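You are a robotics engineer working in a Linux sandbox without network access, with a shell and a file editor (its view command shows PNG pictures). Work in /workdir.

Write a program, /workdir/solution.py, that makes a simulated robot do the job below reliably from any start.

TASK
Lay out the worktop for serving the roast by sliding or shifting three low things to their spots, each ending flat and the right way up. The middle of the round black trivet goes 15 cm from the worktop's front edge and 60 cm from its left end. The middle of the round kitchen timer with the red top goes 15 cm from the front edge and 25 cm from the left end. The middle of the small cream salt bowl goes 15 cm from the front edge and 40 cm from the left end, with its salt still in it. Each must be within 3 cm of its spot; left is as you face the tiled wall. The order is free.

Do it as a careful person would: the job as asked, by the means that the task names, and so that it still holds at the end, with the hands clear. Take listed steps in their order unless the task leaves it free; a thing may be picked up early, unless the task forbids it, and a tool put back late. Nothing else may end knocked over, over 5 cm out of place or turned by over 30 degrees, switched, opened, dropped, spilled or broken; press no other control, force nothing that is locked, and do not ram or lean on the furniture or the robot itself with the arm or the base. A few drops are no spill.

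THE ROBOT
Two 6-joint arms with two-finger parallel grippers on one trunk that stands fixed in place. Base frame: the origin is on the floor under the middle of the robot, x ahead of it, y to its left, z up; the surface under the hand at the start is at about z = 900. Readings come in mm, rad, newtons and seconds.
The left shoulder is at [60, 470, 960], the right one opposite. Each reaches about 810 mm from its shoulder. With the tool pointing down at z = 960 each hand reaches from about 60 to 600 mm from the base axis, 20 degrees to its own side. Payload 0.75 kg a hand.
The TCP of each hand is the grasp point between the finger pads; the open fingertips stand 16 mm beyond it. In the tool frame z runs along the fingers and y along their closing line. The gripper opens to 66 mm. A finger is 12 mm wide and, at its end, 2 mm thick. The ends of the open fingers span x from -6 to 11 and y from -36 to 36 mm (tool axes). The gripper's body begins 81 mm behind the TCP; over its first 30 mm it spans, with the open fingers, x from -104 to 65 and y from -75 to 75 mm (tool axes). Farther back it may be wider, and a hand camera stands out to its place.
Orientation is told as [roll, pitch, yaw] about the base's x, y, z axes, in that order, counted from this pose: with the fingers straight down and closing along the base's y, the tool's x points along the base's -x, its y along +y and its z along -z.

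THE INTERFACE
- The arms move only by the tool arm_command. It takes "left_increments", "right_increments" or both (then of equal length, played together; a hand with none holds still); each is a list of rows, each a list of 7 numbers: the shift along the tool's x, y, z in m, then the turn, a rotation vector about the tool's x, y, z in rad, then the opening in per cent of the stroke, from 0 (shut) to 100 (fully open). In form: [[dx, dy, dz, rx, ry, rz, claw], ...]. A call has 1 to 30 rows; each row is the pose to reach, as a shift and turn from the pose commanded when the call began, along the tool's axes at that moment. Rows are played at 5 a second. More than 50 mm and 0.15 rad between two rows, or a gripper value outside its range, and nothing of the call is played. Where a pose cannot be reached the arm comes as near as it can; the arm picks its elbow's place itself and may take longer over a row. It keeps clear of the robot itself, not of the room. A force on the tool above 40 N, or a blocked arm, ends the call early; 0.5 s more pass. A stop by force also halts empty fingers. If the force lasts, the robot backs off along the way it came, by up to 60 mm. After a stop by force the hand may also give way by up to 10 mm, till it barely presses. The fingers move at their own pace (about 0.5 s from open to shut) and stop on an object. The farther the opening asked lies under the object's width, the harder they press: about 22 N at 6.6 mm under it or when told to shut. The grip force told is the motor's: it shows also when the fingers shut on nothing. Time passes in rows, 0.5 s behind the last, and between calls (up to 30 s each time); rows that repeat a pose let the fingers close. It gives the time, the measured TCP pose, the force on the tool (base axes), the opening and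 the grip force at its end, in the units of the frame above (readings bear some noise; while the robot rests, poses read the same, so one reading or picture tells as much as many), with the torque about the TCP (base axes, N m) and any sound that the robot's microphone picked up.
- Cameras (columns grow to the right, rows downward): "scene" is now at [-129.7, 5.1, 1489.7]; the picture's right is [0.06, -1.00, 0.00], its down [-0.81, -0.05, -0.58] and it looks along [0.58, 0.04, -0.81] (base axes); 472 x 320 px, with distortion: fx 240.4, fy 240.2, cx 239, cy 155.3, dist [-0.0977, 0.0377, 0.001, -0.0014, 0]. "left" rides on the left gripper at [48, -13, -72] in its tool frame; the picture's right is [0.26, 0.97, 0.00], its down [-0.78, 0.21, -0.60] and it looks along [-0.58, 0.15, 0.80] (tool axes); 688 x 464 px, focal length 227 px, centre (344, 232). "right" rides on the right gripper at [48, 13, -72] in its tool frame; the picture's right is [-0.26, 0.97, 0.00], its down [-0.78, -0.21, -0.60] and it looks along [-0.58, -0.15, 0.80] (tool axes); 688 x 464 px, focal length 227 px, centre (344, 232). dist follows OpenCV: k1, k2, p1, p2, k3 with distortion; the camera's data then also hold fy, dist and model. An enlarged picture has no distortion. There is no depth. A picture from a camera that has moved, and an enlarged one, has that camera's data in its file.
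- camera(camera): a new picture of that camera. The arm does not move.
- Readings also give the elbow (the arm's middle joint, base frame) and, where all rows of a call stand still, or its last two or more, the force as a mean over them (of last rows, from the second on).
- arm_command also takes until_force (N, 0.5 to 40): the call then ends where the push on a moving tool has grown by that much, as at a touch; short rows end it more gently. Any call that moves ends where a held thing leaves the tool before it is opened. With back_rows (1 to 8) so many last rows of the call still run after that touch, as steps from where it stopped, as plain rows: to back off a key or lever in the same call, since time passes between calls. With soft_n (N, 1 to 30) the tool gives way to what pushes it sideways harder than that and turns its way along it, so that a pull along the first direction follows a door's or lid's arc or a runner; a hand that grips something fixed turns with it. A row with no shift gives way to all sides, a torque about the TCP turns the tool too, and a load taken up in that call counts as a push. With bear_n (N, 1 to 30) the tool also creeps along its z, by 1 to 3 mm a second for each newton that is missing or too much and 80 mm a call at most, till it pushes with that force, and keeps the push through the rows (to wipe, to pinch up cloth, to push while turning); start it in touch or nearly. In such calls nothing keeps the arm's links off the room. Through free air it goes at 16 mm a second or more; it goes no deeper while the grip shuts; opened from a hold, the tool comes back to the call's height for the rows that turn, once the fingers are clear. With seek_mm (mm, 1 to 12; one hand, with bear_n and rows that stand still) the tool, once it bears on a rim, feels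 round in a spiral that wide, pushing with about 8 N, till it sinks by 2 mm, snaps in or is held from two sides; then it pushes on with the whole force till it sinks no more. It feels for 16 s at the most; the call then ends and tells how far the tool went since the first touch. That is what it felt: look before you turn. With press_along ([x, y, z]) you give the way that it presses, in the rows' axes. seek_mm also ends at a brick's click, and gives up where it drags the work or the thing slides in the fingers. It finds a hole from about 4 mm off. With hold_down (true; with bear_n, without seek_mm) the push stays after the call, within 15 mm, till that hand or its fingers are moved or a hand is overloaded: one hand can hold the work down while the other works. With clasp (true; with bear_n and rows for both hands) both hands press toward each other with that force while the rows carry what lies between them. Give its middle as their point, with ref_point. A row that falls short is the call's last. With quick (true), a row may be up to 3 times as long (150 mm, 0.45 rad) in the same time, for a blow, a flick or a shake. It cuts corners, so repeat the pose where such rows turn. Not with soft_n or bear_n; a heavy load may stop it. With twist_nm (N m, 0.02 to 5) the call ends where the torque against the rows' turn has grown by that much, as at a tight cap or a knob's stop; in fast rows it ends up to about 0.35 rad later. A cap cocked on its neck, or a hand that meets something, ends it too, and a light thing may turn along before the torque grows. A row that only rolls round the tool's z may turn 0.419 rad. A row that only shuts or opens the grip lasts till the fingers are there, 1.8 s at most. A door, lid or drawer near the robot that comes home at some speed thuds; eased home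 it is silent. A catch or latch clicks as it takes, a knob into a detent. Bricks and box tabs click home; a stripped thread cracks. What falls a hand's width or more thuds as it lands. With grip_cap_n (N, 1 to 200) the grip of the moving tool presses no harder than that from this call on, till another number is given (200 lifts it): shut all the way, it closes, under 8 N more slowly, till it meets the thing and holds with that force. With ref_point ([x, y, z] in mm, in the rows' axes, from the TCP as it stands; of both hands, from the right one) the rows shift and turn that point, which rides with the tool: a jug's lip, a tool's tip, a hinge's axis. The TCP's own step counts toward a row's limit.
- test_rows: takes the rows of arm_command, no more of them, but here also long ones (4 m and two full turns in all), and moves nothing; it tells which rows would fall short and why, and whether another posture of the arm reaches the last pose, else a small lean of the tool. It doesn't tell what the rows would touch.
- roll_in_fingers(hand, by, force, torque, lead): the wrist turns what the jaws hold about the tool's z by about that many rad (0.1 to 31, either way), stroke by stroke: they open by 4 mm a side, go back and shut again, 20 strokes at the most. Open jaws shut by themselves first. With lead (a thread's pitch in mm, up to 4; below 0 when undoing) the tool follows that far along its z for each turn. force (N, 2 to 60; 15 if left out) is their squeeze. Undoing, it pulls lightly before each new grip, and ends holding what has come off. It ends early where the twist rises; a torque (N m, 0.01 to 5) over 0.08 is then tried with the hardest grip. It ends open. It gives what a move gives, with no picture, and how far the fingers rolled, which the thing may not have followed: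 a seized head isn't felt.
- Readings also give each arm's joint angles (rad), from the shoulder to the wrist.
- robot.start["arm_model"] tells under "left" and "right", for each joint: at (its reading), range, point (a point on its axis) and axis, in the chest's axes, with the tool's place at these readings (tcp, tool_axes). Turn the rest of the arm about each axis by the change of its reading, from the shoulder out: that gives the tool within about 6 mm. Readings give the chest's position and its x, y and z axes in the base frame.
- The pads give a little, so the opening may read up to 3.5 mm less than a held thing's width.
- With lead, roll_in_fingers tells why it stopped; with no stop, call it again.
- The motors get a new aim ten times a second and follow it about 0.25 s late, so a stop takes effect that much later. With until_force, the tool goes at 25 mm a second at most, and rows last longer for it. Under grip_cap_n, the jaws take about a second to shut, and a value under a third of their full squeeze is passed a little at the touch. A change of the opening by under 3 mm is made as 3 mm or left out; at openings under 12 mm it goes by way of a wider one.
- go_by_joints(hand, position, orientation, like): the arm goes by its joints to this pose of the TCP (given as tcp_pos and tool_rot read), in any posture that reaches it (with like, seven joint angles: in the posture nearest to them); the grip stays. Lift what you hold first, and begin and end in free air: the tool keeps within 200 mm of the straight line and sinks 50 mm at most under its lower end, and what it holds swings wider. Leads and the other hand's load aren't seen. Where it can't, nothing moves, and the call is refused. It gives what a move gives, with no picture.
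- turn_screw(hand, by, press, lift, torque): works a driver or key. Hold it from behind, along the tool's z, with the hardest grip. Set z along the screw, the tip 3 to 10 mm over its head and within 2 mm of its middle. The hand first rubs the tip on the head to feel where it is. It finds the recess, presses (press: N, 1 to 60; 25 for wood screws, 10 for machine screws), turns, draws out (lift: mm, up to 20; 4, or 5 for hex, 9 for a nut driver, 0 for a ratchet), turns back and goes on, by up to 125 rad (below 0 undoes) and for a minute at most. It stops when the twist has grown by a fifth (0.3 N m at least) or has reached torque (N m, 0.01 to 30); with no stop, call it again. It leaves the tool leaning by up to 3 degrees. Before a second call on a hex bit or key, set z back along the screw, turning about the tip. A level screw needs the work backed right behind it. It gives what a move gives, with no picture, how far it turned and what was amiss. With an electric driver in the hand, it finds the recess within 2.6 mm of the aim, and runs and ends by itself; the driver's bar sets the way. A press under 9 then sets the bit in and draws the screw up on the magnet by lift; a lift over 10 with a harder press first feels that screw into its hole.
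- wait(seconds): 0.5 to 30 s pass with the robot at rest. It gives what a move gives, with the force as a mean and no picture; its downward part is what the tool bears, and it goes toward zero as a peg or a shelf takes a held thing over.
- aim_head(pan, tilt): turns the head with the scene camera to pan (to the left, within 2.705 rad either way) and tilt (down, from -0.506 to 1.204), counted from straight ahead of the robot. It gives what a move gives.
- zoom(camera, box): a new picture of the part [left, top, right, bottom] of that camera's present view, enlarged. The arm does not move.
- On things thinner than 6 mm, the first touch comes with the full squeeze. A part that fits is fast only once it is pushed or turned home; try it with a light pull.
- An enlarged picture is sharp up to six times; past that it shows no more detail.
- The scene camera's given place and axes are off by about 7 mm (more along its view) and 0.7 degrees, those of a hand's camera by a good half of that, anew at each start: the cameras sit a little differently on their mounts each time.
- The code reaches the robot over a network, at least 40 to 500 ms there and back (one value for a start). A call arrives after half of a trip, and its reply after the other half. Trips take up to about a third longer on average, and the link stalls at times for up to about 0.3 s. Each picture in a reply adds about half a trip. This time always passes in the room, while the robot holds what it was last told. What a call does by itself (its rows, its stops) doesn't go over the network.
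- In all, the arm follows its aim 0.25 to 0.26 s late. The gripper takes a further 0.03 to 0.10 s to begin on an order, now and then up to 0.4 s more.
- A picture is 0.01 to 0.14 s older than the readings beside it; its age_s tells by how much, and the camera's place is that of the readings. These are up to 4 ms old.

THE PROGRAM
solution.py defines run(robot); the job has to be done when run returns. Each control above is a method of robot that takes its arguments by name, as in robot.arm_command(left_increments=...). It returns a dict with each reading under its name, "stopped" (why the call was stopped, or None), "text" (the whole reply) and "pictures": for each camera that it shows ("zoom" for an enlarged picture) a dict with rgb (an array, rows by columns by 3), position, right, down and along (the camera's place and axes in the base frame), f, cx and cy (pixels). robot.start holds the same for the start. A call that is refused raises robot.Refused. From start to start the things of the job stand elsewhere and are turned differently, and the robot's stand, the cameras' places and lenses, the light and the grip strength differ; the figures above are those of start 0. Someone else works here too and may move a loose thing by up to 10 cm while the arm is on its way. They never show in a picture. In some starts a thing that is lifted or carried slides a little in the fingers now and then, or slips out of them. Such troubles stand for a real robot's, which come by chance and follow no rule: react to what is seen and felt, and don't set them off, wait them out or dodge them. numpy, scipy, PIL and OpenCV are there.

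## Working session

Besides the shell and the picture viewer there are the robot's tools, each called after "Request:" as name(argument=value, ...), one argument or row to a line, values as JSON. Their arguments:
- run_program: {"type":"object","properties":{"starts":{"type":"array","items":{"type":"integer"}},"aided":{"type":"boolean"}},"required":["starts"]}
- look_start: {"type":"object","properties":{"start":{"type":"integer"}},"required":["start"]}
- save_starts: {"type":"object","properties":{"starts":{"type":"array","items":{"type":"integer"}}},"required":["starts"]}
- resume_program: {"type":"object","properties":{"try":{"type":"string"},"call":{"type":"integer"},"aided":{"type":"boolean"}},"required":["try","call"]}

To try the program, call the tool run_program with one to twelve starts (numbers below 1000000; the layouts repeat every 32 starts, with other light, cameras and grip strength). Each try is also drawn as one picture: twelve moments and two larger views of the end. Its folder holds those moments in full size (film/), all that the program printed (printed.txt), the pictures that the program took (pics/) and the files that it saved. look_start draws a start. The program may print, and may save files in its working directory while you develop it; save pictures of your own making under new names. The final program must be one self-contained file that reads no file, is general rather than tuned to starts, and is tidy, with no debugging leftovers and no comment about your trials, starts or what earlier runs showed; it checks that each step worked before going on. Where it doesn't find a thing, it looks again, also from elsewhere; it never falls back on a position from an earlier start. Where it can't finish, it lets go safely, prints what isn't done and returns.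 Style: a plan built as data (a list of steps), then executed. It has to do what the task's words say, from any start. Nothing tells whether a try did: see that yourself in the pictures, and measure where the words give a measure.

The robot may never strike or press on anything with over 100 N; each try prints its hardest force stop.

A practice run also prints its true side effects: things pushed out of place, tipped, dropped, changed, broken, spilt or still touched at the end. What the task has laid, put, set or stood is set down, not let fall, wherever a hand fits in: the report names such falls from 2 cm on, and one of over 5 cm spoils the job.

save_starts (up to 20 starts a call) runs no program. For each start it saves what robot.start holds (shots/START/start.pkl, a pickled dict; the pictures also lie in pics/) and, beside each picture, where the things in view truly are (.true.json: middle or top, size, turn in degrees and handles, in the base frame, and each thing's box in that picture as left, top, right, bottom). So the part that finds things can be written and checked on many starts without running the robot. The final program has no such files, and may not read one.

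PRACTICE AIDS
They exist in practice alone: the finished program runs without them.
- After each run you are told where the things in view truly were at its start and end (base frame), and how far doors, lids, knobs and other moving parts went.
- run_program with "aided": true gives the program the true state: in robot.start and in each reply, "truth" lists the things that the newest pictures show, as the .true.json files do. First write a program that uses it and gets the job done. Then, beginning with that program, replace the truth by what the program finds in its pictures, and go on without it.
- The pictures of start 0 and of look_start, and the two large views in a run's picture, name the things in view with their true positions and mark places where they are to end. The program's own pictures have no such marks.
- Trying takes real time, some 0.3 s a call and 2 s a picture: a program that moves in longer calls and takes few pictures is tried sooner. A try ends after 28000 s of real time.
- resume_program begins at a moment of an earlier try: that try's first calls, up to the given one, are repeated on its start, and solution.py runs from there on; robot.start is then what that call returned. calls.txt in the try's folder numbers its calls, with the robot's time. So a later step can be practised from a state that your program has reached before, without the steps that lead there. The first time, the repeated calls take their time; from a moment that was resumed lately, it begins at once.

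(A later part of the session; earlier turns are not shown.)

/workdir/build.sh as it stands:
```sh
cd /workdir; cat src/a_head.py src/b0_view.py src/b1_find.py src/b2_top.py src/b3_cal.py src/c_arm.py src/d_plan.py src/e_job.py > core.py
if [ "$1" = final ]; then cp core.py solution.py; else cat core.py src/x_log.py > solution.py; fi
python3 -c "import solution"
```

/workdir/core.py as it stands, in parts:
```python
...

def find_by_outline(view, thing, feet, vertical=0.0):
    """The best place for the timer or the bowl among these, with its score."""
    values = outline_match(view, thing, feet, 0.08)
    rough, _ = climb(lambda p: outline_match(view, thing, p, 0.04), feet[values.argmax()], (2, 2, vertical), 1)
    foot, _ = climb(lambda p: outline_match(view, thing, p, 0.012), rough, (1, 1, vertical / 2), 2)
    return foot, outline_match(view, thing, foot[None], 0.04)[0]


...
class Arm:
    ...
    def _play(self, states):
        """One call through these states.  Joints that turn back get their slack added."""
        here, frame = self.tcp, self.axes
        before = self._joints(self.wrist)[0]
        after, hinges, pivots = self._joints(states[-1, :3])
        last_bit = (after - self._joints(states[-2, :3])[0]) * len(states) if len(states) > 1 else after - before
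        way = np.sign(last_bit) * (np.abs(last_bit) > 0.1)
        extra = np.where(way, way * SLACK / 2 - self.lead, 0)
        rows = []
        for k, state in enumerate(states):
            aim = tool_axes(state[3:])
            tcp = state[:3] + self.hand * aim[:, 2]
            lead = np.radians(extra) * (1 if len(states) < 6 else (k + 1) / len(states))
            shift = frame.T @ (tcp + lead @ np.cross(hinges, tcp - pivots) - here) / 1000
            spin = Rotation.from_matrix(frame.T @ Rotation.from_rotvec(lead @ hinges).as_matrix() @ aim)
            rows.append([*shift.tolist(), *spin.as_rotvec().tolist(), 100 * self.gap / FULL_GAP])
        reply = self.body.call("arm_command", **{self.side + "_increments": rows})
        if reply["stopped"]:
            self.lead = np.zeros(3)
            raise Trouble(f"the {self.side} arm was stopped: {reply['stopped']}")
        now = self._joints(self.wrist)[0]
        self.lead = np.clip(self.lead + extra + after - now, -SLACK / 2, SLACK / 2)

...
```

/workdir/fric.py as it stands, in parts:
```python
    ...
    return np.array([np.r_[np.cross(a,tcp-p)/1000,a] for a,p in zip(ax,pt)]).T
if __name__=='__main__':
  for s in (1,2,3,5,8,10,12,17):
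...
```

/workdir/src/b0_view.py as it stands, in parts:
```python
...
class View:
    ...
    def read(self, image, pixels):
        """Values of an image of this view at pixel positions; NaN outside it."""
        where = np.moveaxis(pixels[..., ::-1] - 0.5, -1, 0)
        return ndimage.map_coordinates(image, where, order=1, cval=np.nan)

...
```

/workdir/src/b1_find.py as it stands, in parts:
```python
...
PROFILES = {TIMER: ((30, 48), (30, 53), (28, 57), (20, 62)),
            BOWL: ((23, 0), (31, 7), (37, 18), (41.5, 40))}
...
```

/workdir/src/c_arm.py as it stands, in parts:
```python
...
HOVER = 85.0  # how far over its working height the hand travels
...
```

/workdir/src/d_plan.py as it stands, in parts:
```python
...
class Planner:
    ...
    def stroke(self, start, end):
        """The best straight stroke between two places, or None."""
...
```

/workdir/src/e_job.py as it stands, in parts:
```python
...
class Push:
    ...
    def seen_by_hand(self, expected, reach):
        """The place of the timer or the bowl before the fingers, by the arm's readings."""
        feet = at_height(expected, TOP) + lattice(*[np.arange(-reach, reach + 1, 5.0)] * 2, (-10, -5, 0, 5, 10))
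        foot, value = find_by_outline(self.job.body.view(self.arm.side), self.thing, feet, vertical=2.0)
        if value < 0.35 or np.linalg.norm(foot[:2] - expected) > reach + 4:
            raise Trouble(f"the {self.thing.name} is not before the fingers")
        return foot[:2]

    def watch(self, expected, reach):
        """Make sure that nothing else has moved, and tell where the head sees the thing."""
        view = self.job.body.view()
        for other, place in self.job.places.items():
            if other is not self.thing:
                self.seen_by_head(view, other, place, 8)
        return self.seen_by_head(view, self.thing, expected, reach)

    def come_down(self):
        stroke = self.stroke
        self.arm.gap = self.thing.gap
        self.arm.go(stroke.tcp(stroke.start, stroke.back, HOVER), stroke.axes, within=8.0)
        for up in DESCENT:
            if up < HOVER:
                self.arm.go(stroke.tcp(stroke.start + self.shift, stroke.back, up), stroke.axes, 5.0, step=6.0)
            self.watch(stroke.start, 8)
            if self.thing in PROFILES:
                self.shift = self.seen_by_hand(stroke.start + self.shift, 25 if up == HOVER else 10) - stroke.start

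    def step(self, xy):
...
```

View /workdir/pics/v.png

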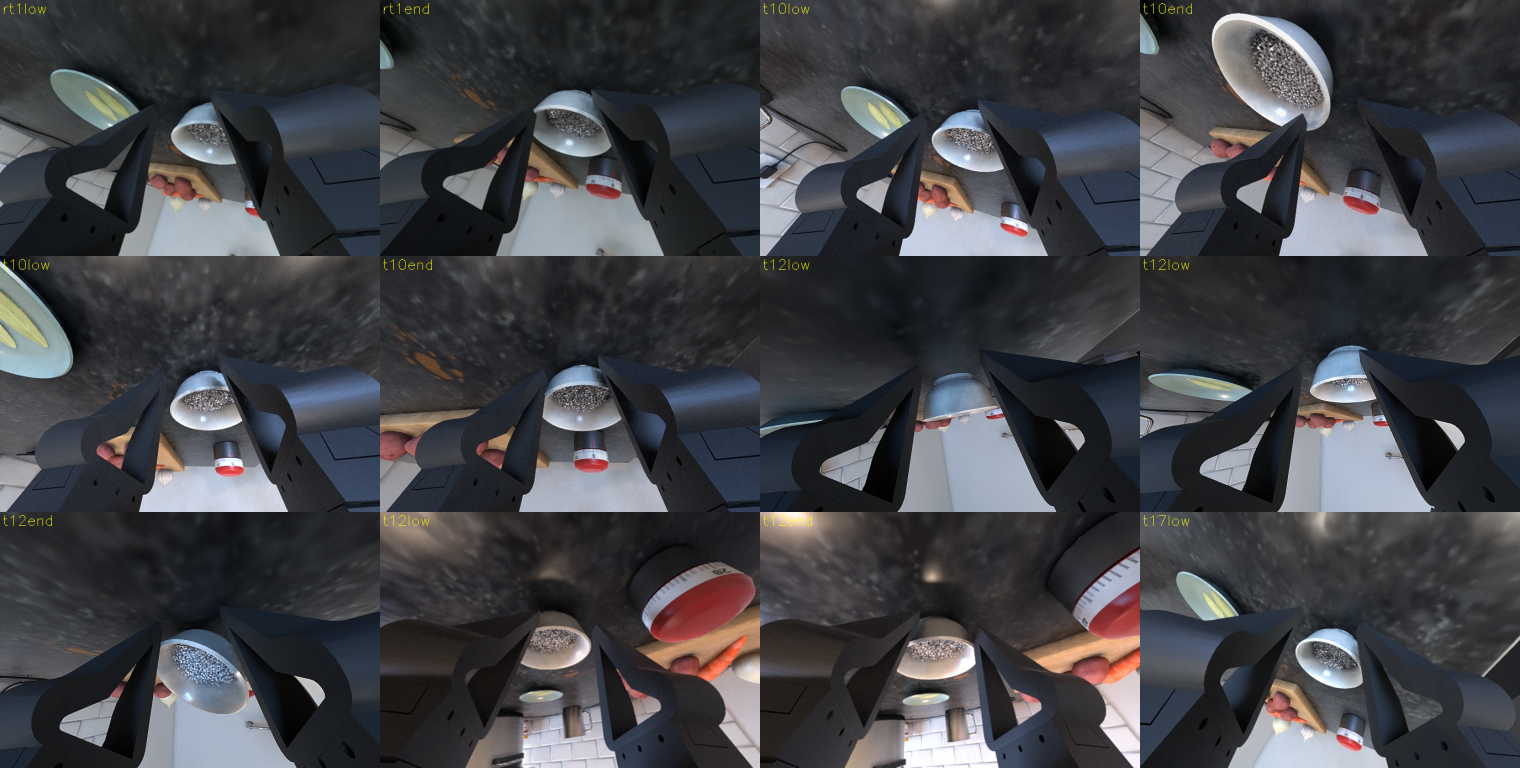

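```bash
cd /workdir; python3 - <<'E'
p='src/e_job.py'; s=open(p).read()
s=s.replace('''        if value < 0.35 or np.linalg.norm(foot[:2] - expected) > reach + 4:
            raise''','''        if value < 0.35:
            raise''')
s=s.replace('''            self.watch(stroke.start, 8)
            if self.thing in PROFILES:
                self.shift = self.seen_by_hand(stroke.start + self.shift, 25 if up == HOVER else 10) - stroke.start
''','''            seen = self.watch(stroke.start, 8)
            if self.thing in PROFILES and up > 30:
                self.shift = self.seen_by_hand(stroke.start + self.shift, 25 if up == HOVER else 10) - stroke.start
            elif self.thing in PROFILES and seen is None:
                self.seen_by_hand(stroke.start + self.shift, 10)
''')
open(p,'w').write(s)
E
sh build.sh
```

```text
(no output)
```

Request:
run_program(
  starts=[1,3,10,12],
  aided=true,
)

```text
start 1: the program ran to its end; ended at 244 s after 228 calls; force stops 0; side effects: none; picture: runs/008_start1/film.png
truly, at the start (base frame, mm): kitchen timer middle [340.0, -12.0, 917.0], turned -33.0 degrees; salt bowl middle [444.0, -127.0, 920.0], turned -26.0 degrees; trivet middle [375.0, -363.0, 909.0], turned -43.0 degrees; dial middle [340.0, -12.0, 948.0], turned to 0.0 degrees (shut 0.0, open 355.0); bay leaf middle [575.0, -165.0, 905.0], turned -86.0 degrees; red potato middle [563.0, 85.0, 939.0], turned -45.0 degrees; herb dish middle [590.0, -165.0, 909.0], turned -90.0 degrees; bay leaf middle [604.0, -165.0, 905.0], turned -95.0 degrees; heat dial middle [536.0, -505.0, 972.0], turned to -60.0 degrees (shut -60.0, open 60.0); red potato middle [578.0, 182.0, 939.0], turned -61.0 degrees; top drawer unit drawer middle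 [462.0, 62.0, 779.0], slid to 0.0 (shut 0.0, open 475.0); red potato middle [638.0, 90.0, 941.0], turned 16.0 degrees; red potato middle [641.0, 171.0, 936.0], turned -72.0 degrees; wooden board middle [625.0, 215.0, 911.0], turned -87.0 degrees; garlic bulb middle [560.0, 335.0, 948.0], turned -90.0 degrees
truly, at the end (base frame, mm): kitchen timer middle [380.0, 144.0, 917.0], turned -26.0 degrees; salt bowl middle [384.0, 1.0, 920.0], turned -36.0 degrees; trivet middle [385.0, -200.0, 909.0], turned -42.0 degrees; heat dial middle [536.0, -505.0, 972.0], turned to -60.0 degrees (shut -60.0, open 60.0); timer key middle [545.0, -569.0, 963.0], slid to -0.0 (shut 0.0, open 2.0); clear key middle [545.0, -608.0, 963.0], slid to -0.0 (shut 0.0, open 2.0); garlic bulb middle [560.0, 335.0, 948.0], turned -90.0 degrees; dial middle [380.0, 144.0, 948.0], turned to 1.0 degrees (shut 0.0, open 355.0); slow cooker pot middle [700.0, -550.0, 1036.0], turned -90.0 degrees
truly, parts that move: dial turns from 0 (shut) to 355 (open) degrees: 0 at the start, 0 to 1 on the way, 1 at the end; heat dial turns from -60 (shut) to 60 (open) degrees: -60 at the start, -60 to -60 on the way, -60 at the end; top drawer unit drawer slides from 0 (shut) to 475 (open) mm: 0 at the start, 0 to 0 on the way, 0 at the end; timer key slides from 0 (shut) to 2 (open) mm: -0 at the start, -0 to -0 on the way, -0 at the end; clear key slides from 0 (shut) to 2 (open) mm: -0 at the start, -0 to -0 on the way, -0 at the end; second drawer unit drawer slides from 0 (shut) to 475 (open) mm: 0 at the start, 0 to 0 on the way, 0 at the end; left pantry cupboard door turns from 0 (shut) to 108 (open) degrees: 0 at the start, 0 to 0 on the way, 0 at the end
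Looking again: the timer is not where it should be.
Looking again: the timer does not get to the end of its stroke.
[3, 4, 3]

start 3: the program ran to its end; ended at 261 s after 272 calls; force stops 1, the hardest at 40 N; side effects: none; picture: runs/008_start3/film.png
truly, at the start (base frame, mm): kitchen timer middle [356.0, 228.0, 917.0], turned -34.0 degrees; salt bowl middle [338.0, 10.0, 920.0], turned 104.0 degrees; trivet middle [402.0, -213.0, 909.0], turned -161.0 degrees; dial middle [356.0, 228.0, 948.0], turned to 0.0 degrees (shut 0.0, open 355.0); red potato middle [563.0, 235.0, 939.0], turned -45.0 degrees; red potato middle [578.0, 332.0, 939.0], turned -61.0 degrees; top drawer unit drawer middle [462.0, 212.0, 779.0], slid to 0.0 (shut 0.0, open 475.0); bay leaf middle [575.0, -15.0, 905.0], turned -86.0 degrees; herb dish middle [590.0, -15.0, 909.0], turned -90.0 degrees; red potato middle [638.0, 240.0, 941.0], turned 16.0 degrees; bay leaf middle [604.0, -15.0, 905.0], turned -95.0 degrees; heat dial middle [536.0, -355.0, 972.0], turned to -60.0 degrees (shut -60.0, open 60.0); red potato middle [641.0, 321.0, 936.0], turned -72.0 degrees; wooden board middle [625.0, 365.0, 911.0], turned -87.0 degrees; garlic bulb middle [560.0, 485.0, 948.0], turned -90.0 degrees; red potato middle [708.0, 240.0, 940.0], turned -11.0 degrees
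truly, at the end (base frame, mm): kitchen timer middle [372.0, 312.0, 917.0], turned -33.0 degrees; salt bowl middle [380.0, 155.0, 920.0], turned 98.0 degrees; trivet middle [390.0, -29.0, 909.0], turned -159.0 degrees; dial middle [372.0, 312.0, 948.0], turned to 0.2 degrees (shut 0.0, open 355.0); clear key middle [545.0, -458.0, 963.0], slid to -0.0 (shut 0.0, open 2.0); timer key middle [545.0, -419.0, 963.0], slid to -0.0 (shut 0.0, open 2.0); garlic bulb middle [560.0, 485.0, 948.0], turned -90.0 degrees; heat dial middle [536.0, -355.0, 972.0], turned to -60.0 degrees (shut -60.0, open 60.0); red potato middle [578.0, 332.0, 939.0], turned -61.0 degrees; red potato middle [563.0, 235.0, 939.0], turned -45.0 degrees; wooden board middle [625.0, 365.0, 911.0], turned -87.0 degrees; carrot middle [630.0, 410.0, 938.0], turned -6.0 degrees
truly, parts that move: dial turns from 0 (shut) to 355 (open) degrees: 0 at the start, 0 to 0.2 on the way, 0.2 at the end; top drawer unit drawer slides from 0 (shut) to 475 (open) mm: 0 at the start, 0 to 0 on the way, 0 at the end; heat dial turns from -60 (shut) to 60 (open) degrees: -60 at the start, -60 to -60 on the way, -60 at the end; clear key slides from 0 (shut) to 2 (open) mm: -0 at the start, -0 to -0 on the way, -0 at the end; timer key slides from 0 (shut) to 2 (open) mm: -0 at the start, -0 to -0 on the way, -0 at the end; second drawer unit drawer slides from 0 (shut) to 475 (open) mm: 0 at the start, 0 to 0 on the way, 0 at the end; left pantry cupboard door turns from 0 (shut) to 108 (open) degrees: 0 at the start, 0 to 0 on the way, 0 at the end
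Looking again: the right arm was stopped: stopped in row 1 (right hand): the force on the tool passed its limit at 40 N (the readings are from after the stop); the commanded pose is now the measured one.
[12, 2, 12]

start 10: the program ran to its end; ended at 509 s after 450 calls; force stops 12, the hardest at 52 N; side effects: none; picture: runs/008_start10/film.png
truly, at the start (base frame, mm): kitchen timer middle [311.0, -71.0, 917.0], turned -5.0 degrees; salt bowl middle [446.0, -156.0, 920.0], turned -18.0 degrees; trivet middle [322.0, -472.0, 909.0], turned 179.0 degrees; dial middle [311.0, -71.0, 948.0], turned to 0.0 degrees (shut 0.0, open 355.0); red potato middle [563.0, 85.0, 939.0], turned -45.0 degrees; bay leaf middle [575.0, -165.0, 905.0], turned -86.0 degrees; herb dish middle [590.0, -165.0, 909.0], turned -90.0 degrees; red potato middle [578.0, 182.0, 939.0], turned -61.0 degrees; bay leaf middle [604.0, -165.0, 905.0], turned -95.0 degrees; top drawer unit drawer middle [462.0, 62.0, 779.0], slid to 0.0 (shut 0.0, open 475.0); red potato middle [638.0, 90.0, 941.0], turned 16.0 degrees; red potato middle [641.0, 171.0, 936.0], turned -72.0 degrees; wooden board middle [625.0, 215.0, 911.0], turned -87.0 degrees; beef roast middle [699.0, -525.0, 1026.0], turned -91.0 degrees; garlic bulb middle [560.0, 335.0, 948.0], turned -90.0 degrees; slow cooker pot middle [700.0, -550.0, 1036.0], turned -90.0 degrees
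truly, at the end (base frame, mm): kitchen timer middle [388.0, 134.0, 917.0], turned -12.0 degrees; salt bowl middle [378.0, -5.0, 920.0], turned -10.0 degrees; trivet middle [330.0, -386.0, 909.0], turned -173.0 degrees; heat dial middle [535.0, -505.0, 972.0], turned to -60.0 degrees (shut -60.0, open 60.0); timer key middle [545.0, -569.0, 963.0], slid to -0.0 (shut 0.0, open 2.0); clear key middle [545.0, -608.0, 963.0], slid to -0.0 (shut 0.0, open 2.0); garlic bulb middle [560.0, 335.0, 948.0], turned -90.0 degrees; dial middle [388.0, 134.0, 948.0], turned to 1.0 degrees (shut 0.0, open 355.0); slow cooker pot middle [700.0, -550.0, 1036.0], turned -90.0 degrees
truly, parts that move: dial turns from 0 (shut) to 355 (open) degrees: 0 at the start, 0 to 1.8 on the way, 1 at the end; top drawer unit drawer slides from 0 (shut) to 475 (open) mm: 0 at the start, 0 to 0 on the way, 0 at the end; heat dial turns from -60 (shut) to 60 (open) degrees: -60 at the start, -60 to -60 on the way, -60 at the end; second drawer unit drawer slides from 0 (shut) to 475 (open) mm: 0 at the start, 0 to 0 on the way, 0 at the end; right pantry cupboard door turns from 0 (shut) to 108 (open) degrees: 0 at the start, 0 to 0 on the way, 0 at the end; left pantry cupboard door turns from 0 (shut) to 108 (open) degrees: 0 at the start, 0 to 0 on the way, 0 at the end; timer key slides from 0 (shut) to 2 (open) mm: -0 at the start, -0 to -0 on the way, -0 at the end; clear key slides from 0 (shut) to 2 (open) mm: -0 at the start, -0 to -0 on the way, -0 at the end
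: the timer is not where it should be.
Looking again: the right arm was stopped: stopped in row 3 (right hand): the force on the tool passed its limit at 47 N (the readings are from after the stop); the commanded pose is now the measured one.
Looking again: the right arm was stopped: stopped in row 3 (right hand): the force on the tool passed its limit at 52 N (the readings are from after the stop); the commanded pose is now the measured one.
Looking again: the right arm was stopped: stopped in row 2 (right hand): the force on the tool passed its limit at 42 N (the readings are from after the stop); the commanded pose is now the measured one.
Looking again: the right arm was stopped: stopped in row 2 (right hand): the force on the tool passed its limit at 40 N (the readings are from after the stop); the commanded pose is now the measured one.
Looking again: the right arm was stopped: stopped in row 2 (right hand): the force on the tool passed its limit at 46 N (the readings are from after the stop); the commanded pose is now the measured one.
Looking again: the right arm was stopped: stopped in row 2 (right hand): the force on the tool passed its limit at 45 N (the readings are from after the stop); the commanded pose is now the measured one.
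Looking again: the right arm was stopped: stopped in row 2 (right hand): the force on the tool passed its limit at 44 N (the readings are from after the stop); the commanded pose is now the measured one.
Looking again: the right arm was stopped: stopped in row 2 (right hand): the force on the tool passed its limit at 45 N (the readings are from after the stop); the commanded pose is now the measured one.
Looking again: the right arm was stopped: stopped in row 2 (right hand): the force on the tool passed its limit at 40 N (the readings are from after the stop); the commanded pose is now the measured one.
Looking again: the right arm was stopped: stopped in row 2 (right hand): the force on the tool passed its limit at 40 N (the readings are from after the stop); the commanded pose is now the measured one.
Looking again: the right arm was stopped: stopped in row 2 (right hand): the force on the tool passed its limit at 40 N (the readings are from after the stop); the commanded pose is now the measured one.
Looking again: the right arm was stopped: stopped in row 2 (right hand): the force on the tool passed its limit at 40 N (the readings are from after the stop); the commanded pose is now the measured one.
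[15, 3, 189]

start 12: the program ran to its end; ended at 324 s after 255 calls; force stops 1, the hardest at 47 N; side effects: none; picture: runs/008_start12/film.png
truly, at the start (base frame, mm): kitchen timer middle [462.0, 140.0, 917.0], turned 125.0 degrees; salt bowl middle [418.0, -29.0, 920.0], turned 36.0 degrees; trivet middle [477.0, -257.0, 909.0], turned 6.0 degrees; dial middle [462.0, 140.0, 948.0], turned to 0.0 degrees (shut 0.0, open 355.0); red potato middle [613.0, 185.0, 939.0], turned -45.0 degrees; bay leaf middle [625.0, -65.0, 905.0], turned -86.0 degrees; top drawer unit drawer middle [512.0, 162.0, 779.0], slid to 0.0 (shut 0.0, open 475.0); herb dish middle [640.0, -65.0, 909.0], turned -90.0 degrees; bay leaf middle [654.0, -65.0, 905.0], turned -95.0 degrees; red potato middle [628.0, 282.0, 939.0], turned -61.0 degrees
truly, at the end (base frame, mm): kitchen timer middle [419.0, 246.0, 917.0], turned 104.0 degrees; salt bowl middle [427.0, 110.0, 920.0], turned 39.0 degrees; trivet middle [441.0, -82.0, 909.0], turned 2.0 degrees; dial middle [419.0, 246.0, 948.0], turned to 0.5 degrees (shut 0.0, open 355.0); clear key middle [595.0, -508.0, 963.0], slid to -0.0 (shut 0.0, open 2.0); timer key middle [595.0, -469.0, 963.0], slid to -0.0 (shut 0.0, open 2.0); heat dial middle [586.0, -405.0, 972.0], turned to -60.0 degrees (shut -60.0, open 60.0); garlic bulb middle [610.0, 435.0, 948.0], turned -90.0 degrees
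truly, parts that move: dial turns from 0 (shut) to 355 (open) degrees: 0 at the start, 0 to 0.5 on the way, 0.5 at the end; top drawer unit drawer slides from 0 (shut) to 475 (open) mm: 0 at the start, 0 to 0 on the way, 0 at the end; heat dial turns from -60 (shut) to 60 (open) degrees: -60 at the start, -60 to -60 on the way, -60 at the end; second drawer unit drawer slides from 0 (shut) to 475 (open) mm: 0 at the start, 0 to 0 on the way, 0 at the end; kitchen scale tare button slides from 0 (shut) to 2 (open) mm: -0 at the start, -0 to -0 on the way, -0 at the end; left pantry cupboard door turns from 0 (shut) to 108 (open) degrees: 0 at the start, 0 to 0 on the way, 0 at the end; clear key slides from 0 (shut) to 2 (open) mm: -0 at the start, -0 to -0 on the way, -0 at the end; timer key slides from 0 (shut) to 2 (open) mm: -0 at the start, -0 to -0 on the way, -0 at the end
Looking again: the left arm was stopped: stopped in row 3 (left hand): the force on the tool passed its limit at 47 N (the readings are from after the stop); the commanded pose is now the measured one.
Looking again: the trivet is not where it should be.
there is no free way for the trivet
there is no free way for the trivet
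[11, 1, 15]
```

```bash
cd /workdir; cat > trace.py <<'E'
import pickle,sys,numpy as np
from core import *
np.set_printoptions(suppress=True,linewidth=220,precision=0)
NM={'timer':'kitchen timer','salt bowl':'salt bowl','trivet':'trivet'}
def load(n):
    import __main__
    return pickle.load(open(f'runs/{n}/log.pkl','rb'))
def I(v): return str(np.rint(np.asarray(v,float)).astype(int).tolist()).replace(', ',',')
def pushes(n):
    L,N=load(n)
    return L,N,[x for x in N if x[0]=='run']
if __name__=='__main__':
    L,N,P=pushes(sys.argv[1])
    for k,(_,a,b,d) in enumerate(P):
        print(f"#{k} calls {a}-{b} {d['thing']} {d['side']} {I(d['start'])}->{I(d['end'])} ang {I(d['ang'])} back {d['back']:.0f} off {I(d['offset'])} shift {I(d['shift'])} cost {d['cost']:.2f}", 'true',I(L[a]['true'][NM[d['thing']]]['centre'][:2])+'->'+I(L[b-1]['true'][NM[d['thing']]]['centre'][:2]) if L[a]['true'] else '')
        if str(k) in sys.argv[2:]:
            s=d['side']
            for i in range(a,b):
                e=L[i]; r=e['read']; t=e['true'].get(NM[d['thing']])
                if e['name']=='arm_command':
                    m=[x[3] for x in N if x[0]=='move' and x[1]<=i<x[2]][0]
                    print(f"  {i} {e['tag'][:5]} n{len(e['args'][s+'_increments'])} tcp {I(r[s+'_tcp_pos'])} err {I(np.array(r[s+'_tcp_pos'])-m[1])} rot {I(np.degrees(r[s+'_tool_rot']))} F {I(r[s+'_wrist_force'])} {'STOP' if r['stopped'] else ''}",end='')
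                    print()
                else:
                    fs=[x[3] for x in N if x[0] in('find','find_by_outline') and x[1]==i+1 and x[3][0]==d['thing'] and (x[0]=='find' or x[3][1])]
                    if fs and t: print(f"       {e['args']['camera']} true {I(t['centre'])} seen-true {I(fs[0][2][0][:2]-t['centre'][:2])} {fs[0][2][1]:.2f}", f"dz {fs[0][2][0][2]-900:.0f}" if len(fs[0][2][0])>2 else '')
                    elif fs: print(f"       {e['args']['camera']} seen {I(fs[0][2][0])} {fs[0][2][1]:.2f}")
E
python3 trace.py 008_start10 3 4 | cut -c1-170
```

```text
#0 calls 10-57 timer right [303,-61]->[368,155] ang [73,43,8] back 18 off [-8,-36,22] shift [25,9] cost 1.81 true [311,-71]->[359,81]
#1 calls 62-83 timer right [351,95]->[368,155] ang [74,35,-8] back 17 off [-13,-34,24] shift [34,5] cost 1.31 true [359,81]->[371,98]
#2 calls 88-101 timer right [364,112]->[368,155] ang [84,43,0] back 17 off [-3,-35,20] shift [28,14] cost 1.27 true [371,98]->[380,115]
#3 calls 105-124 timer right [374,130]->[368,155] ang [103,35,-16] back 18 off [2,-36,26] shift [22,12] cost 1.35 true [381,116]->[388,134]
  105 come_ n14 tcp [360,-262,1033] err [-19,-339,22] rot [-7,-15,51] F [-9,-7,-6] 
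  106 come_ n14 tcp [381,78,999] err [1,2,-12] rot [-15,-33,103] F [-14,-22,-6] 
  107 come_ n2 tcp [382,79,995] err [2,3,-15] rot [-15,-34,102] F [13,22,4] 
  108 come_ n2 tcp [379,76,1006] err [0,0,-5] rot [-15,-35,102] F [14,22,3] 
       scene true [381,116,917] seen-true [-7,17] 0.89 
       right true [381,116,917] seen-true [2,5] 1.00 dz 4
  111 come_ n4 tcp [387,64,984] err [-1,-3,-4] rot [-15,-35,102] F [15,22,3] 
  112 come_ n1 tcp [385,67,986] err [-3,0,-2] rot [-16,-35,103] F [-12,-18,-5] 
       scene true [381,116,917] seen-true [-7,15] 0.94 
       right true [381,116,917] seen-true [7,9] 0.82 dz 3
  115 come_ n3 tcp [396,69,977] err [3,-2,3] rot [-16,-35,103] F [-16,-19,-4] 
       scene true [381,116,917] seen-true [-7,15] 0.96 
       right true [381,116,917] seen-true [9,13] 0.60 dz 3
  118 come_ n3 tcp [394,76,964] err [-2,1,3] rot [-16,-35,103] F [1,0,5] 
       scene true [382,119,917] seen-true [-7,15] 0.95 
       right true [382,120,917] seen-true [14,22] 0.79 dz -1
  121 come_ n4 tcp [401,91,955] err [0,3,5] rot [-17,-36,103] F [-16,-24,-2] 
  122 come_ n1 tcp [403,88,948] err [1,0,-2] rot [-16,-35,102] F [0,1,3] 
       scene true [388,134,917] seen-true [-6,15] 0.93 
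#4 calls 129-175 salt bowl right [435,-145]->[370,5] ang [90,12,-16] back 25 off [0,-43,31] shift [14,-16] cost 2.02 true [446,-156]->[378,-5]
  129 come_ n22 tcp [444,-216,1011] err [-2,-6,-5] rot [-15,-10,89] F [-13,-9,-4] 
       scene true [446,-156,920] seen-true [-10,11] 0.95 
       right true [446,-156,920] seen-true [-2,9] 0.74 dz 6
  132 come_ n4 tcp [456,-215,994] err [2,-2,1] rot [-16,-12,89] F [2,3,7] 
       scene true [446,-156,920] seen-true [-10,11] 0.95 
       right true [446,-156,920] seen-true [0,8] 0.67 dz 8
  135 come_ n3 tcp [456,-215,975] err [0,-1,-4] rot [-16,-12,90] F [4,1,6] 
       scene true [446,-156,920] seen-true [-10,11] 0.95 
       right true [446,-156,920] seen-true [0,3] 0.52 dz 9
  138 come_ n2 tcp [457,-221,966] err [1,-2,-1] rot [-16,-12,89] F [2,3,8] 
       scene true [446,-156,920] seen-true [-10,11] 0.95 
       right true [446,-156,920] seen-true [6,8] 0.52 dz 3
  141 come_ n3 tcp [461,-213,951] err [-1,0,-4] rot [-16,-12,90] F [-12,-10,-1] 
       scene true [446,-156,920] seen-true [-10,11] 0.94 
  143 come_ n2 tcp [464,-215,938] err [2,-2,-4] rot [-16,-12,89] F [2,3,7] 
  144 come_ n1 tcp [462,-213,938] err [0,1,-5] rot [-16,-12,90] F [9,4,-2] 
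  145 come_ n1 tcp [461,-213,941] err [-1,0,-2] rot [-16,-12,90] F [16,9,0] 
       scene true [446,-156,920] seen-true [-10,11] 0.93 
  147 come_ n2 tcp [460,-214,931] err [-2,-1,0] rot [-16,-12,90] F [3,2,7] 
       scene true [446,-156,920] seen-true [-10,12] 0.94 
  149 drive n2 tcp [455,-207,929] err [-1,0,-2] rot [-16,-12,89] F [-14,-10,-3] 
  150 drive n2 tcp [451,-200,930] err [-1,0,-1] rot [-16,-12,90] F [-10,-9,-3] 
  151 drive n2 tcp [449,-194,931] err [1,-1,0] rot [-16,-12,90] F [-10,-9,-2] 
  152 drive n2 tcp [447,-185,932] err [1,1,1] rot [-16,-12,90] F [-12,-12,-2] 
       scene true [443,-140,920] seen-true [-6,11] 0.90 
  154 drive n3 tcp [441,-171,932] err [1,0,1] rot [-16,-12,90] F [-11,-11,0] 
       scene true [438,-125,920] seen-true [-10,11] 0.87 
  156 drive n3 tcp [436,-156,932] err [2,1,1] rot [-16,-12,90] F [-12,-12,-3] 
       scene true [433,-110,920] seen-true [-8,12] 0.85 
  158 drive n3 tcp [429,-141,932] err [0,0,1] rot [-16,-12,90] F [-11,-13,-1] 
       scene true [425,-96,920] seen-true [-8,12] 0.90 
  160 drive n3 tcp [422,-126,931] err [0,1,0] rot [-16,-12,90] F [-12,-14,-2] 
       scene true [418,-80,920] seen-true [-9,14] 0.87 
  162 drive n3 tcp [415,-111,931] err [1,1,0] rot [-16,-12,89] F [-10,-13,-3] 
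       scene true [412,-65,920] seen-true [-9,15] 0.79 
  164 drive n3 tcp [407,-96,932] err [1,1,1] rot [-16,-12,90] F [-11,-15,-3] 
       scene true [404,-50,920] seen-true [-7,17] 0.79 
  166 drive n3 tcp [399,-80,933] err [1,2,2] rot [-16,-12,90] F [-11,-15,-4] 
       scene true [396,-34,920] seen-true [-10,15] 0.72 
  168 drive n3 tcp [390,-65,931] err [1,1,0] rot [-16,-12,90] F [-10,-17,-2] 
       scene true [387,-19,920] seen-true [-11,15] 0.72 
  170 drive n2 tcp [382,-56,930] err [-1,1,-1] rot [-16,-12,90] F [-10,-17,-2] 
       scene true [379,-9,920] seen-true [-10,12] 0.71 
  172 drive n1 tcp [381,-51,931] err [-1,2,0] rot [-16,-12,90] F [-10,-16,-3] 
       scene true [378,-5,920] seen-true [-10,12] 0.74 
  174 run n5 tcp [392,-78,933] err [-1,0,-3] rot [-15,-11,89] F [12,17,0] 
#5 calls 179-206 trivet right [313,-463]->[371,-195] ang [78,15,0] back 14 off [-20,-91,20] shift [6,-7] cost 1.55 true [322,-472]->[327,-404]
#6 calls 210-231 trivet right [318,-395]->[371,-195] ang [75,15,0] back 14 off [-24,-90,20] shift [2,-5] cost 1.41 true [327,-404]->[329,-392]
#7 calls 235-252 trivet right [319,-383]->[371,-195] ang [74,15,0] back 14 off [-25,-90,20] shift [0,0] cost 1.39 true [329,-392]->[329,-392]
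#8 calls 256-273 trivet right [319,-383]->[371,-195] ang [74,15,0] back 14 off [-25,-90,20] shift [0,0] cost 1.39 true [329,-392]->[329,-392]
#9 calls 277-294 trivet right [319,-383]->[371,-195] ang [74,15,0] back 14 off [-25,-90,20] shift [0,0] cost 1.39 true [329,-392]->[329,-392]
#10 calls 298-315 trivet right [319,-383]->[371,-195] ang [74,15,0] back 14 off [-25,-90,20] shift [0,0] cost 1.39 true [329,-392]->[329,-392]
#11 calls 319-336 trivet right [319,-383]->[371,-195] ang [74,15,0] back 14 off [-25,-90,20] shift [0,0] cost 1.39 true [329,-392]->[329,-392]
#12 calls 340-358 trivet right [319,-383]->[371,-195] ang [74,15,0] back 14 off [-25,-90,20] shift [0,0] cost 1.39 true [329,-392]->[329,-392]
#13 calls 362-380 trivet right [319,-383]->[371,-195] ang [74,15,0] back 14 off [-25,-90,20] shift [0,0] cost 1.39 true [329,-392]->[329,-392]
#14 calls 384-403 trivet right [319,-383]->[371,-195] ang [74,15,0] back 14 off [-25,-90,20] shift [0,0] cost 1.39 true [329,-392]->[330,-386]
#15 calls 407-425 trivet right [320,-377]->[371,-195] ang [74,15,0] back 14 off [-25,-90,20] shift [0,0] cost 1.38 true [330,-386]->[330,-386]
#16 calls 429-446 trivet right [320,-376]->[371,-195] ang [74,15,0] back 14 off [-25,-90,20] shift [0,0] cost 1.38 true [330,-386]->[330,-386]
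```

```bash
cd /workdir; python3 trace.py 008_start10 5 7 | sed -n '/^#5/,/^#8/p' | cut -c1-170; python3 trace.py 008_start3 | cut -c1-170;  python3 trace.py 008_start12 | cut -c1-170;  python3 trace.py 008_start1 | cut -c1-170
```

```text
#5 calls 179-206 trivet right [313,-463]->[371,-195] ang [78,15,0] back 14 off [-20,-91,20] shift [6,-7] cost 1.55 true [322,-472]->[327,-404]
  179 come_ n18 tcp [290,-570,1000] err [0,-1,-5] rot [1,-15,77] F [3,0,6] 
       scene true [322,-472,909] seen-true [-9,8] 0.97 
  181 come_ n4 tcp [288,-567,978] err [-1,2,-4] rot [1,-16,78] F [1,-2,7] 
       scene true [322,-472,909] seen-true [-9,8] 0.97 
  183 come_ n2 tcp [289,-568,964] err [0,1,-4] rot [1,-15,78] F [0,-2,7] 
       scene true [322,-472,909] seen-true [-9,8] 0.97 
  185 come_ n2 tcp [289,-568,952] err [-1,1,-4] rot [1,-15,78] F [2,0,7] 
       scene true [322,-472,909] seen-true [-9,8] 0.97 
  187 come_ n2 tcp [288,-570,939] err [-1,-1,-5] rot [1,-15,78] F [2,-1,7] 
  188 come_ n2 tcp [292,-571,942] err [2,-2,-2] rot [0,-15,78] F [1,-2,-7] 
       scene true [322,-472,909] seen-true [-9,8] 0.97 
  190 come_ n2 tcp [290,-568,930] err [0,1,-2] rot [0,-15,77] F [1,-2,7] 
       scene true [322,-472,909] seen-true [-9,8] 0.97 
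  192 come_ n2 tcp [290,-568,920] err [0,1,0] rot [0,-15,78] F [0,-3,16] 
       scene true [322,-472,909] seen-true [-9,8] 0.97 
  194 drive n2 tcp [291,-561,921] err [-1,-1,1] rot [0,-15,78] F [10,-10,0] 
  195 drive n2 tcp [293,-553,921] err [0,0,1] rot [0,-15,78] F [11,-10,0] 
  196 drive n3 tcp [296,-537,921] err [0,1,1] rot [0,-15,78] F [10,-8,0] 
       scene true [325,-447,909] seen-true [-10,9] 0.97 
  198 drive n3 tcp [300,-521,921] err [0,0,1] rot [-1,-15,78] F [10,-8,3] 
       scene true [326,-431,909] seen-true [-10,9] 0.97 
  200 drive n3 tcp [302,-505,921] err [-1,1,1] rot [0,-15,78] F [4,-6,7] 
       scene true [327,-416,909] seen-true [-9,9] 0.97 
  202 drive n3 tcp [304,-497,920] err [-3,-8,0] rot [0,-13,79] F [-1,-21,20] 
       scene true [327,-407,909] seen-true [-10,9] 0.96 
  204 drive n3 tcp [304,-495,920] err [-3,-13,0] rot [-1,-13,79] F [0,3,-1] STOP
  205 run n5 tcp [301,-515,922] err [1,-2,-3] rot [0,-14,78] F [-11,6,-2] 
#6 calls 210-231 trivet right [318,-395]->[371,-195] ang [75,15,0] back 14 off [-24,-90,20] shift [2,-5] cost 1.41 true [327,-404]->[329,-392]
#7 calls 235-252 trivet right [319,-383]->[371,-195] ang [74,15,0] back 14 off [-25,-90,20] shift [0,0] cost 1.39 true [329,-392]->[329,-392]
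  235 come_ n16 tcp [290,-490,1004] err [0,-3,-1] rot [1,-15,73] F [1,1,6] 
       scene true [329,-392,909] seen-true [-10,9] 0.98 
  237 come_ n4 tcp [292,-486,979] err [2,1,-3] rot [0,-15,74] F [1,1,7] 
       scene true [329,-392,909] seen-true [-10,9] 0.97 
  239 come_ n2 tcp [290,-488,964] err [0,-1,-4] rot [1,-15,74] F [2,0,7] 
       scene true [329,-392,909] seen-true [-10,9] 0.97 
  241 come_ n2 tcp [289,-487,956] err [-1,0,0] rot [0,-15,74] F [1,-2,7] 
       scene true [329,-392,909] seen-true [-10,9] 0.97 
  243 come_ n2 tcp [290,-486,941] err [0,1,-3] rot [1,-15,74] F [1,1,7] 
       scene true [329,-392,909] seen-true [-10,9] 0.98 
  245 come_ n2 tcp [290,-488,928] err [0,-1,-4] rot [1,-15,74] F [1,1,8] 
       scene true [329,-392,909] seen-true [-10,9] 0.98 
  247 come_ n2 tcp [290,-487,921] err [0,0,1] rot [0,-15,74] F [4,-6,28] 
       scene true [329,-392,909] seen-true [-10,9] 0.98 
  249 drive n2 tcp [290,-485,921] err [-3,-5,1] rot [-1,-14,76] F [1,-16,17] 
  250 drive n2 tcp [290,-485,921] err [-2,-8,1] rot [-1,-14,76] F [-1,0,1] STOP
  251 run n4 tcp [285,-502,924] err [1,0,-2] rot [0,-15,74] F [-8,5,-4] 
#8 calls 256-273 trivet right [319,-383]->[371,-195] ang [74,15,0] back 14 off [-25,-90,20] shift [0,0] cost 1.39 true [329,-392]->[329,-392]
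#0 calls 10-47 timer left [371,231]->[393,307] ang [74,27,0] back 16 off [-9,-33,24] shift [-15,3] cost 1.16 true [356,228]->[372,312]
#1 calls 51-86 salt bowl right [348,5]->[392,157] ang [74,40,0] back 28 off [-10,-33,19] shift [-5,-5] cost 1.59 true [338,10]->[366,86]
#2 calls 90-130 salt bowl left [378,83]->[392,157] ang [79,3,-16] back 20 off [-8,-43,32] shift [-13,-2] cost 1.51 true [366,86]->[380,155]
#3 calls 134-176 trivet right [412,-223]->[391,-43] ang [97,15,0] back 14 off [11,-93,20] shift [-8,6] cost 1.36 true [402,-213]->[402,-28]
#4 calls 180-203 trivet left [413,-33]->[419,-73] ang [-81,15,0] back 14 off [-14,93,20] shift [-8,4] cost 2.78 true [402,-28]->[415,-66]
#5 calls 207-231 trivet left [427,-72]->[420,-112] ang [-88,24,0] back 15 off [-4,94,18] shift [-13,3] cost 2.85 true [415,-66]->[420,-106]
#6 calls 235-268 trivet right [431,-114]->[391,-43] ang [107,-5,0] back 20 off [27,-87,22] shift [-9,5] cost 3.38 true [420,-106]->[390,-29]
#0 calls 10-81 timer left [484,151]->[463,370] ang [71,20,-16] back 23 off [-16,-30,30] shift [-8,19] cost 2.08 true [462,140]->[463,384]
#1 calls 85-104 timer left [479,402]->[441,266] ang [-106,27,16] back 17 off [3,35,28] shift [-10,-39] cost 1.52 true [463,384]->[464,379]
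#2 calls 109-147 timer left [481,400]->[441,266] ang [-107,27,16] back 17 off [4,35,28] shift [-15,-12] cost 1.52 true [464,379]->[419,246]
#3 calls 152-194 salt bowl right [430,-26]->[440,116] ang [62,40,0] back 36 off [-16,-31,19] shift [-15,-8] cost 1.78 true [418,-29]->[427,110]
#4 calls 198-204 trivet right [490,-260]->[439,-84] ang [94,15,0] back 16 off [7,-93,20] shift [0,0] cost 2.56 true [477,-257]->[436,-293]
#5 calls 208-251 trivet right [447,-297]->[439,-84] ang [92,15,0] back 14 off [3,-94,20] shift [-14,1] cost 1.43 true [436,-293]->[441,-82]
#0 calls 10-14 timer right [343,-10]->[383,150] ang [76,35,-16] back 18 off [-15,-33,26] shift [0,0] cost 1.63 true [342,-9]->[373,57]
#1 calls 17-98 timer right [377,60]->[383,150] ang [86,35,-16] back 18 off [-9,-35,26] shift [34,47] cost 1.48 true [373,57]->[418,192]
#2 calls 102-134 timer left [422,195]->[383,150] ang [-107,10,16] back 24 off [4,32,32] shift [1,-6] cost 2.71 true [418,192]->[380,144]
#3 calls 138-180 salt bowl right [445,-125]->[384,0] ang [92,12,-16] back 25 off [2,-43,31] shift [-4,-3] cost 2.02 true [444,-127]->[384,1]
#4 calls 184-224 trivet right [377,-364]->[385,-200] ang [87,15,0] back 14 off [-4,-94,20] shift [-6,3] cost 1.33 true [375,-363]->[385,-200]
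```

```bash
cd /workdir; python3 trace.py 008_start1 1 | sed -n '/^#1/,/^#2/p' | cut -c1-130 | head -52; python3 trace.py 008_start3 1 | sed -n '/^#1/,/^#2/p' | cut -c1-130; python3 trace.py 008_start12 4 | sed -n '/^#4/,/^#5/p' | cut -c1-130;python3 trace.py 008_start12 1 | sed -n '/^#1/,/^#2/p' | cut -c1-130
```

```text
#1 calls 17-98 timer right [377,60]->[383,150] ang [86,35,-16] back 18 off [-9,-35,26] shift [34,47] cost 1.48 true [373,57]->[418
  17 come_ n25 tcp [368,2,996] err [1,-5,-15] rot [-15,-33,86] F [-8,-13,-1] 
  18 come_ n2 tcp [368,9,1002] err [0,2,-9] rot [-15,-34,86] F [2,1,-5] 
  19 come_ n1 tcp [367,8,1006] err [-1,1,-5] rot [-16,-35,87] F [12,18,2] 
       scene true [373,57,917] seen-true [5,4] 0.92 
       right true [373,57,917] seen-true [6,-1] 0.90 dz -2
  22 come_ n4 tcp [373,0,990] err [4,-3,2] rot [-16,-35,86] F [1,3,6] 
  23 come_ n1 tcp [369,3,988] err [0,0,1] rot [-16,-35,86] F [1,2,5] 
       scene true [373,57,917] seen-true [4,4] 0.93 
       right true [373,57,917] seen-true [10,3] 0.59 dz -3
  26 come_ n3 tcp [376,5,976] err [3,-2,2] rot [-16,-36,86] F [-8,-9,1] 
       scene true [373,57,917] seen-true [5,4] 0.92 
       right true [373,57,917] seen-true [16,13] 0.67 dz -7
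  29 come_ n4 tcp [380,16,961] err [0,0,-1] rot [-16,-35,87] F [-9,-15,-1] 
       scene true [376,63,917] seen-true [5,3] 0.92 
       right true [376,63,917] seen-true [35,44] 0.80 dz -18
  32 come_ n8 tcp [402,55,953] err [1,1,3] rot [-16,-35,86] F [-11,-18,0] 
       scene true [395,103,917] seen-true [6,-8] 0.23 
       right true [395,103,917] seen-true [30,18] 0.46 dz -5
  35 come_ n3 tcp [403,56,952] err [2,2,14] rot [-16,-37,86] F [6,8,18] 
  36 come_ n3 tcp [403,56,952] err [2,2,14] rot [-17,-37,86] F [-1,-3,18] 
  37 come_ n3 tcp [400,52,925] err [-1,-1,-13] rot [-16,-34,87] F [6,6,15] 
  38 come_ n3 tcp [399,52,926] err [-2,-2,-12] rot [-15,-33,87] F [-8,-11,-3] 
       scene true [395,104,917] seen-true [-4,-9] 0.24 
       right true [395,104,917] seen-true [14,18] 0.93 dz 1
  41 come_ n2 tcp [399,52,926] err [-2,-2,0] rot [-16,-35,87] F [6,8,10] 
       scene true [395,104,917] seen-true [-3,-9] 0.24 
       right true [395,104,917] seen-true [14,19] 0.95 dz 1
  44 drive n2 tcp [401,61,926] err [1,1,0] rot [-16,-35,86] F [-8,-12,8] 
  45 drive n2 tcp [400,72,926] err [-1,4,0] rot [-16,-36,87] F [-8,-14,6] 
  46 drive n2 tcp [399,82,926] err [-2,2,0] rot [-16,-35,87] F [-10,-15,6] 
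       scene true [404,124,917] seen-true [-6,-7] 0.29 
       right true [404,124,917] seen-true [14,13] 0.81 dz 1
  49 drive n3 tcp [401,98,926] err [0,0,0] rot [-16,-35,87] F [-10,-19,8] 
       scene true [411,133,917] seen-true [1,0] 0.68 
       right true [411,133,917] seen-true [10,16] 0.87 dz 2
  52 drive n3 tcp [404,113,926] err [2,0,0] rot [-16,-35,87] F [-10,-22,7] 
       scene true [415,149,917] seen-true [0,-1] 0.62 
       right true [415,149,917] seen-true [9,16] 0.88 dz 2
  55 drive n3 tcp [407,130,926] err [1,1,0] rot [-16,-35,86] F [-10,-20,6] 
       scene true [418,166,917] seen-true [-1,-1] 0.70 
       right true [418,166,917] seen-true [11,19] 0.87 dz 2
  58 drive n3 tcp [408,148,926] err [1,1,0] rot [-16,-36,86] F [-14,-28,6] 
       scene true [419,183,917] seen-true [0,0] 0.69 
       right true [419,183,917] seen-true [10,20] 0.85 dz 2
  61 drive n3 tcp [408,156,926] err [1,-6,0] rot [-16,-35,86] F [-4,-11,9] 
       scene true [419,190,917] seen-true [1,1] 0.75 
       right true [419,190,917] seen-true [11,16] 0.91 dz 2
  64 drive n2 tcp [408,156,926] err [1,-6,0] rot [-16,-35,86] F [-1,-8,9] 
       scene true [419,190,917] seen-true [1,1] 0.76 
       right true [419,190,917] seen-true [10,17] 0.89 dz 2
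  67 drive n2 tcp [408,156,926] err [0,-6,0] rot [-16,-35,86] F [0,-9,10] 
#1 calls 51-86 salt bowl right [348,5]->[392,157] ang [74,40,0] back 28 off [-10,-33,19] shift [-5,-5] cost 1.59 true [338,10]->[3
  51 come_ n21 tcp [328,-61,993] err [-3,-5,-11] rot [0,-38,74] F [-7,-9,-2] 
  52 come_ n2 tcp [331,-54,1002] err [0,1,-3] rot [0,-40,74] F [2,1,-6] 
       scene true [338,10,920] seen-true [10,-5] 0.96 
       right true [338,10,920] seen-true [3,-7] 1.00 dz 7
  55 come_ n4 tcp [322,-58,980] err [-1,0,-2] rot [0,-40,74] F [1,0,6] 
       scene true [338,10,920] seen-true [10,-5] 0.96 
       right true [338,10,920] seen-true [6,-7] 0.77 dz 5
  58 come_ n3 tcp [329,-59,966] err [2,-1,-1] rot [0,-40,74] F [0,1,6] 
       scene true [338,10,920] seen-true [10,-4] 0.95 
       right true [338,10,920] seen-true [3,-10] 0.69 dz 7
  61 come_ n2 tcp [322,-59,953] err [-1,1,-2] rot [0,-40,74] F [2,0,7] 
       scene true [338,10,920] seen-true [10,-4] 0.94 
       right true [338,10,920] seen-true [11,0] 0.65 dz 3
  64 come_ n3 tcp [334,-52,942] err [2,-1,-1] rot [0,-40,74] F [-9,-10,1] 
       scene true [338,10,920] seen-true [11,-4] 0.94 
  66 come_ n2 tcp [332,-50,929] err [0,1,-2] rot [0,-40,74] F [2,1,6] 
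       scene true [338,10,920] seen-true [10,-4] 0.93 
  68 come_ n2 tcp [332,-51,923] err [0,0,4] rot [0,-41,73] F [-2,-3,14] 
       scene true [338,10,920] seen-true [11,-4] 0.90 
  70 drive n2 tcp [337,-42,923] err [2,1,4] rot [-1,-41,75] F [-9,-17,11] 
  71 drive n2 tcp [341,-33,923] err [2,2,4] rot [0,-40,74] F [-9,-19,12] 
  72 drive n2 tcp [344,-22,923] err [1,3,4] rot [0,-41,74] F [-8,-14,9] 
  73 drive n3 tcp [350,-4,924] err [2,2,4] rot [0,-41,74] F [-9,-18,11] 
  74 drive n1 tcp [350,-4,923] err [2,2,4] rot [0,-41,73] F [1,-3,16] 
       scene true [353,37,920] seen-true [11,-4] 0.84 
  76 drive n3 tcp [354,12,924] err [0,0,4] rot [-1,-41,74] F [-10,-20,14] 
  77 drive n1 tcp [354,12,923] err [0,1,4] rot [0,-40,74] F [-11,-22,15] 
  78 drive n1 tcp [354,12,923] err [1,1,4] rot [0,-41,74] F [2,-6,27] 
       scene true [357,53,920] seen-true [11,-3] 0.92 
  80 drive n3 tcp [358,28,924] err [1,0,4] rot [0,-40,74] F [-12,-27,18] 
  81 drive n1 tcp [359,29,923] err [1,1,4] rot [0,-41,74] F [0,-10,27] 
       scene true [362,69,920] seen-true [11,-2] 0.90 
  83 drive n3 tcp [363,44,924] err [1,0,4] rot [-1,-41,74] F [-14,-29,22] 
  84 drive n1 tcp [363,45,924] err [1,0,4] rot [0,-40,75] F [6,6,3] STOP
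  85 run n6 tcp [355,12,923] err [0,-2,-5] rot [1,-39,73] F [9,16,-4] 
#2 calls 90-130 salt bowl left [378,83]->[392,157] ang [79,3,-16] back 20 off [-8,-43,32] shift [-13,-2] cost 1.51 true [366,86]->
#4 calls 198-204 trivet right [490,-260]->[439,-84] ang [94,15,0] back 16 off [7,-93,20] shift [0,0] cost 2.56 true [477,-257]->[4
  198 come_ n20 tcp [501,-374,992] err [0,-6,-13] rot [2,-14,93] F [-18,-1,-6] 
  199 come_ n2 tcp [501,-367,994] err [0,1,-11] rot [2,-15,94] F [4,0,-5] 
  200 come_ n2 tcp [502,-371,1004] err [1,-2,-1] rot [0,-15,94] F [7,3,-4] 
       scene true [477,-257,909] seen-true [13,-3] 0.95 
  202 come_ n4 tcp [501,-368,983] err [1,1,1] rot [0,-15,94] F [2,0,6] 
       scene true [436,-293,909] seen-true [34,41] 0.50 
#5 calls 208-251 trivet right [447,-297]->[439,-84] ang [92,15,0] back 14 off [3,-94,20] shift [-14,1] cost 1.43 true [436,-293]->
#1 calls 85-104 timer left [479,402]->[441,266] ang [-106,27,16] back 17 off [3,35,28] shift [-10,-39] cost 1.52 true [463,384]->[
  85 come_ n14 tcp [407,502,1053] err [-80,48,40] rot [7,-14,-54] F [-11,-4,-4] 
  86 come_ n13 tcp [490,459,1013] err [3,5,0] rot [16,-27,-105] F [-15,-5,-5] 
       scene true [463,384,917] seen-true [16,19] 0.91 
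       left true [463,384,917] seen-true [3,-6] 0.53 dz 12
  89 come_ n7 tcp [476,431,988] err [1,1,-2] rot [16,-28,-106] F [18,3,1] 
       scene true [463,384,917] seen-true [16,19] 0.91 
       left true [463,384,917] seen-true [4,-12] 0.62 dz 4
  92 come_ n3 tcp [474,424,978] err [-1,0,2] rot [16,-27,-106] F [17,3,1] 
       scene true [463,384,917] seen-true [16,19] 0.91 
       left true [463,384,917] seen-true [8,-19] 0.67 dz 2
  95 come_ n3 tcp [479,417,967] err [0,0,2] rot [17,-27,-106] F [2,2,8] 
       scene true [463,380,917] seen-true [18,20] 0.93 
       left true [463,380,917] seen-true [6,-17] 0.73 dz 1
  98 come_ n3 tcp [478,416,958] err [1,1,6] rot [16,-27,-105] F [5,6,18] 
  99 come_ n1 tcp [478,416,958] err [1,1,6] rot [17,-27,-105] F [4,9,27] 
  100 come_ n1 tcp [478,416,958] err [1,1,6] rot [17,-27,-106] F [-18,5,18] 
  101 come_ n1 tcp [479,415,958] err [1,1,6] rot [17,-27,-106] F [-17,6,25] 
       scene true [464,379,917] seen-true [17,21] 0.94 
  103 come_ n3 tcp [479,416,958] err [2,1,18] rot [17,-27,-106] F [-6,0,-1] STOP
#2 calls 109-147 timer left [481,400]->[441,266] ang [-107,27,16] back 17 off [4,35,28] shift [-15,-12] cost 1.52 true [464,379]->
```

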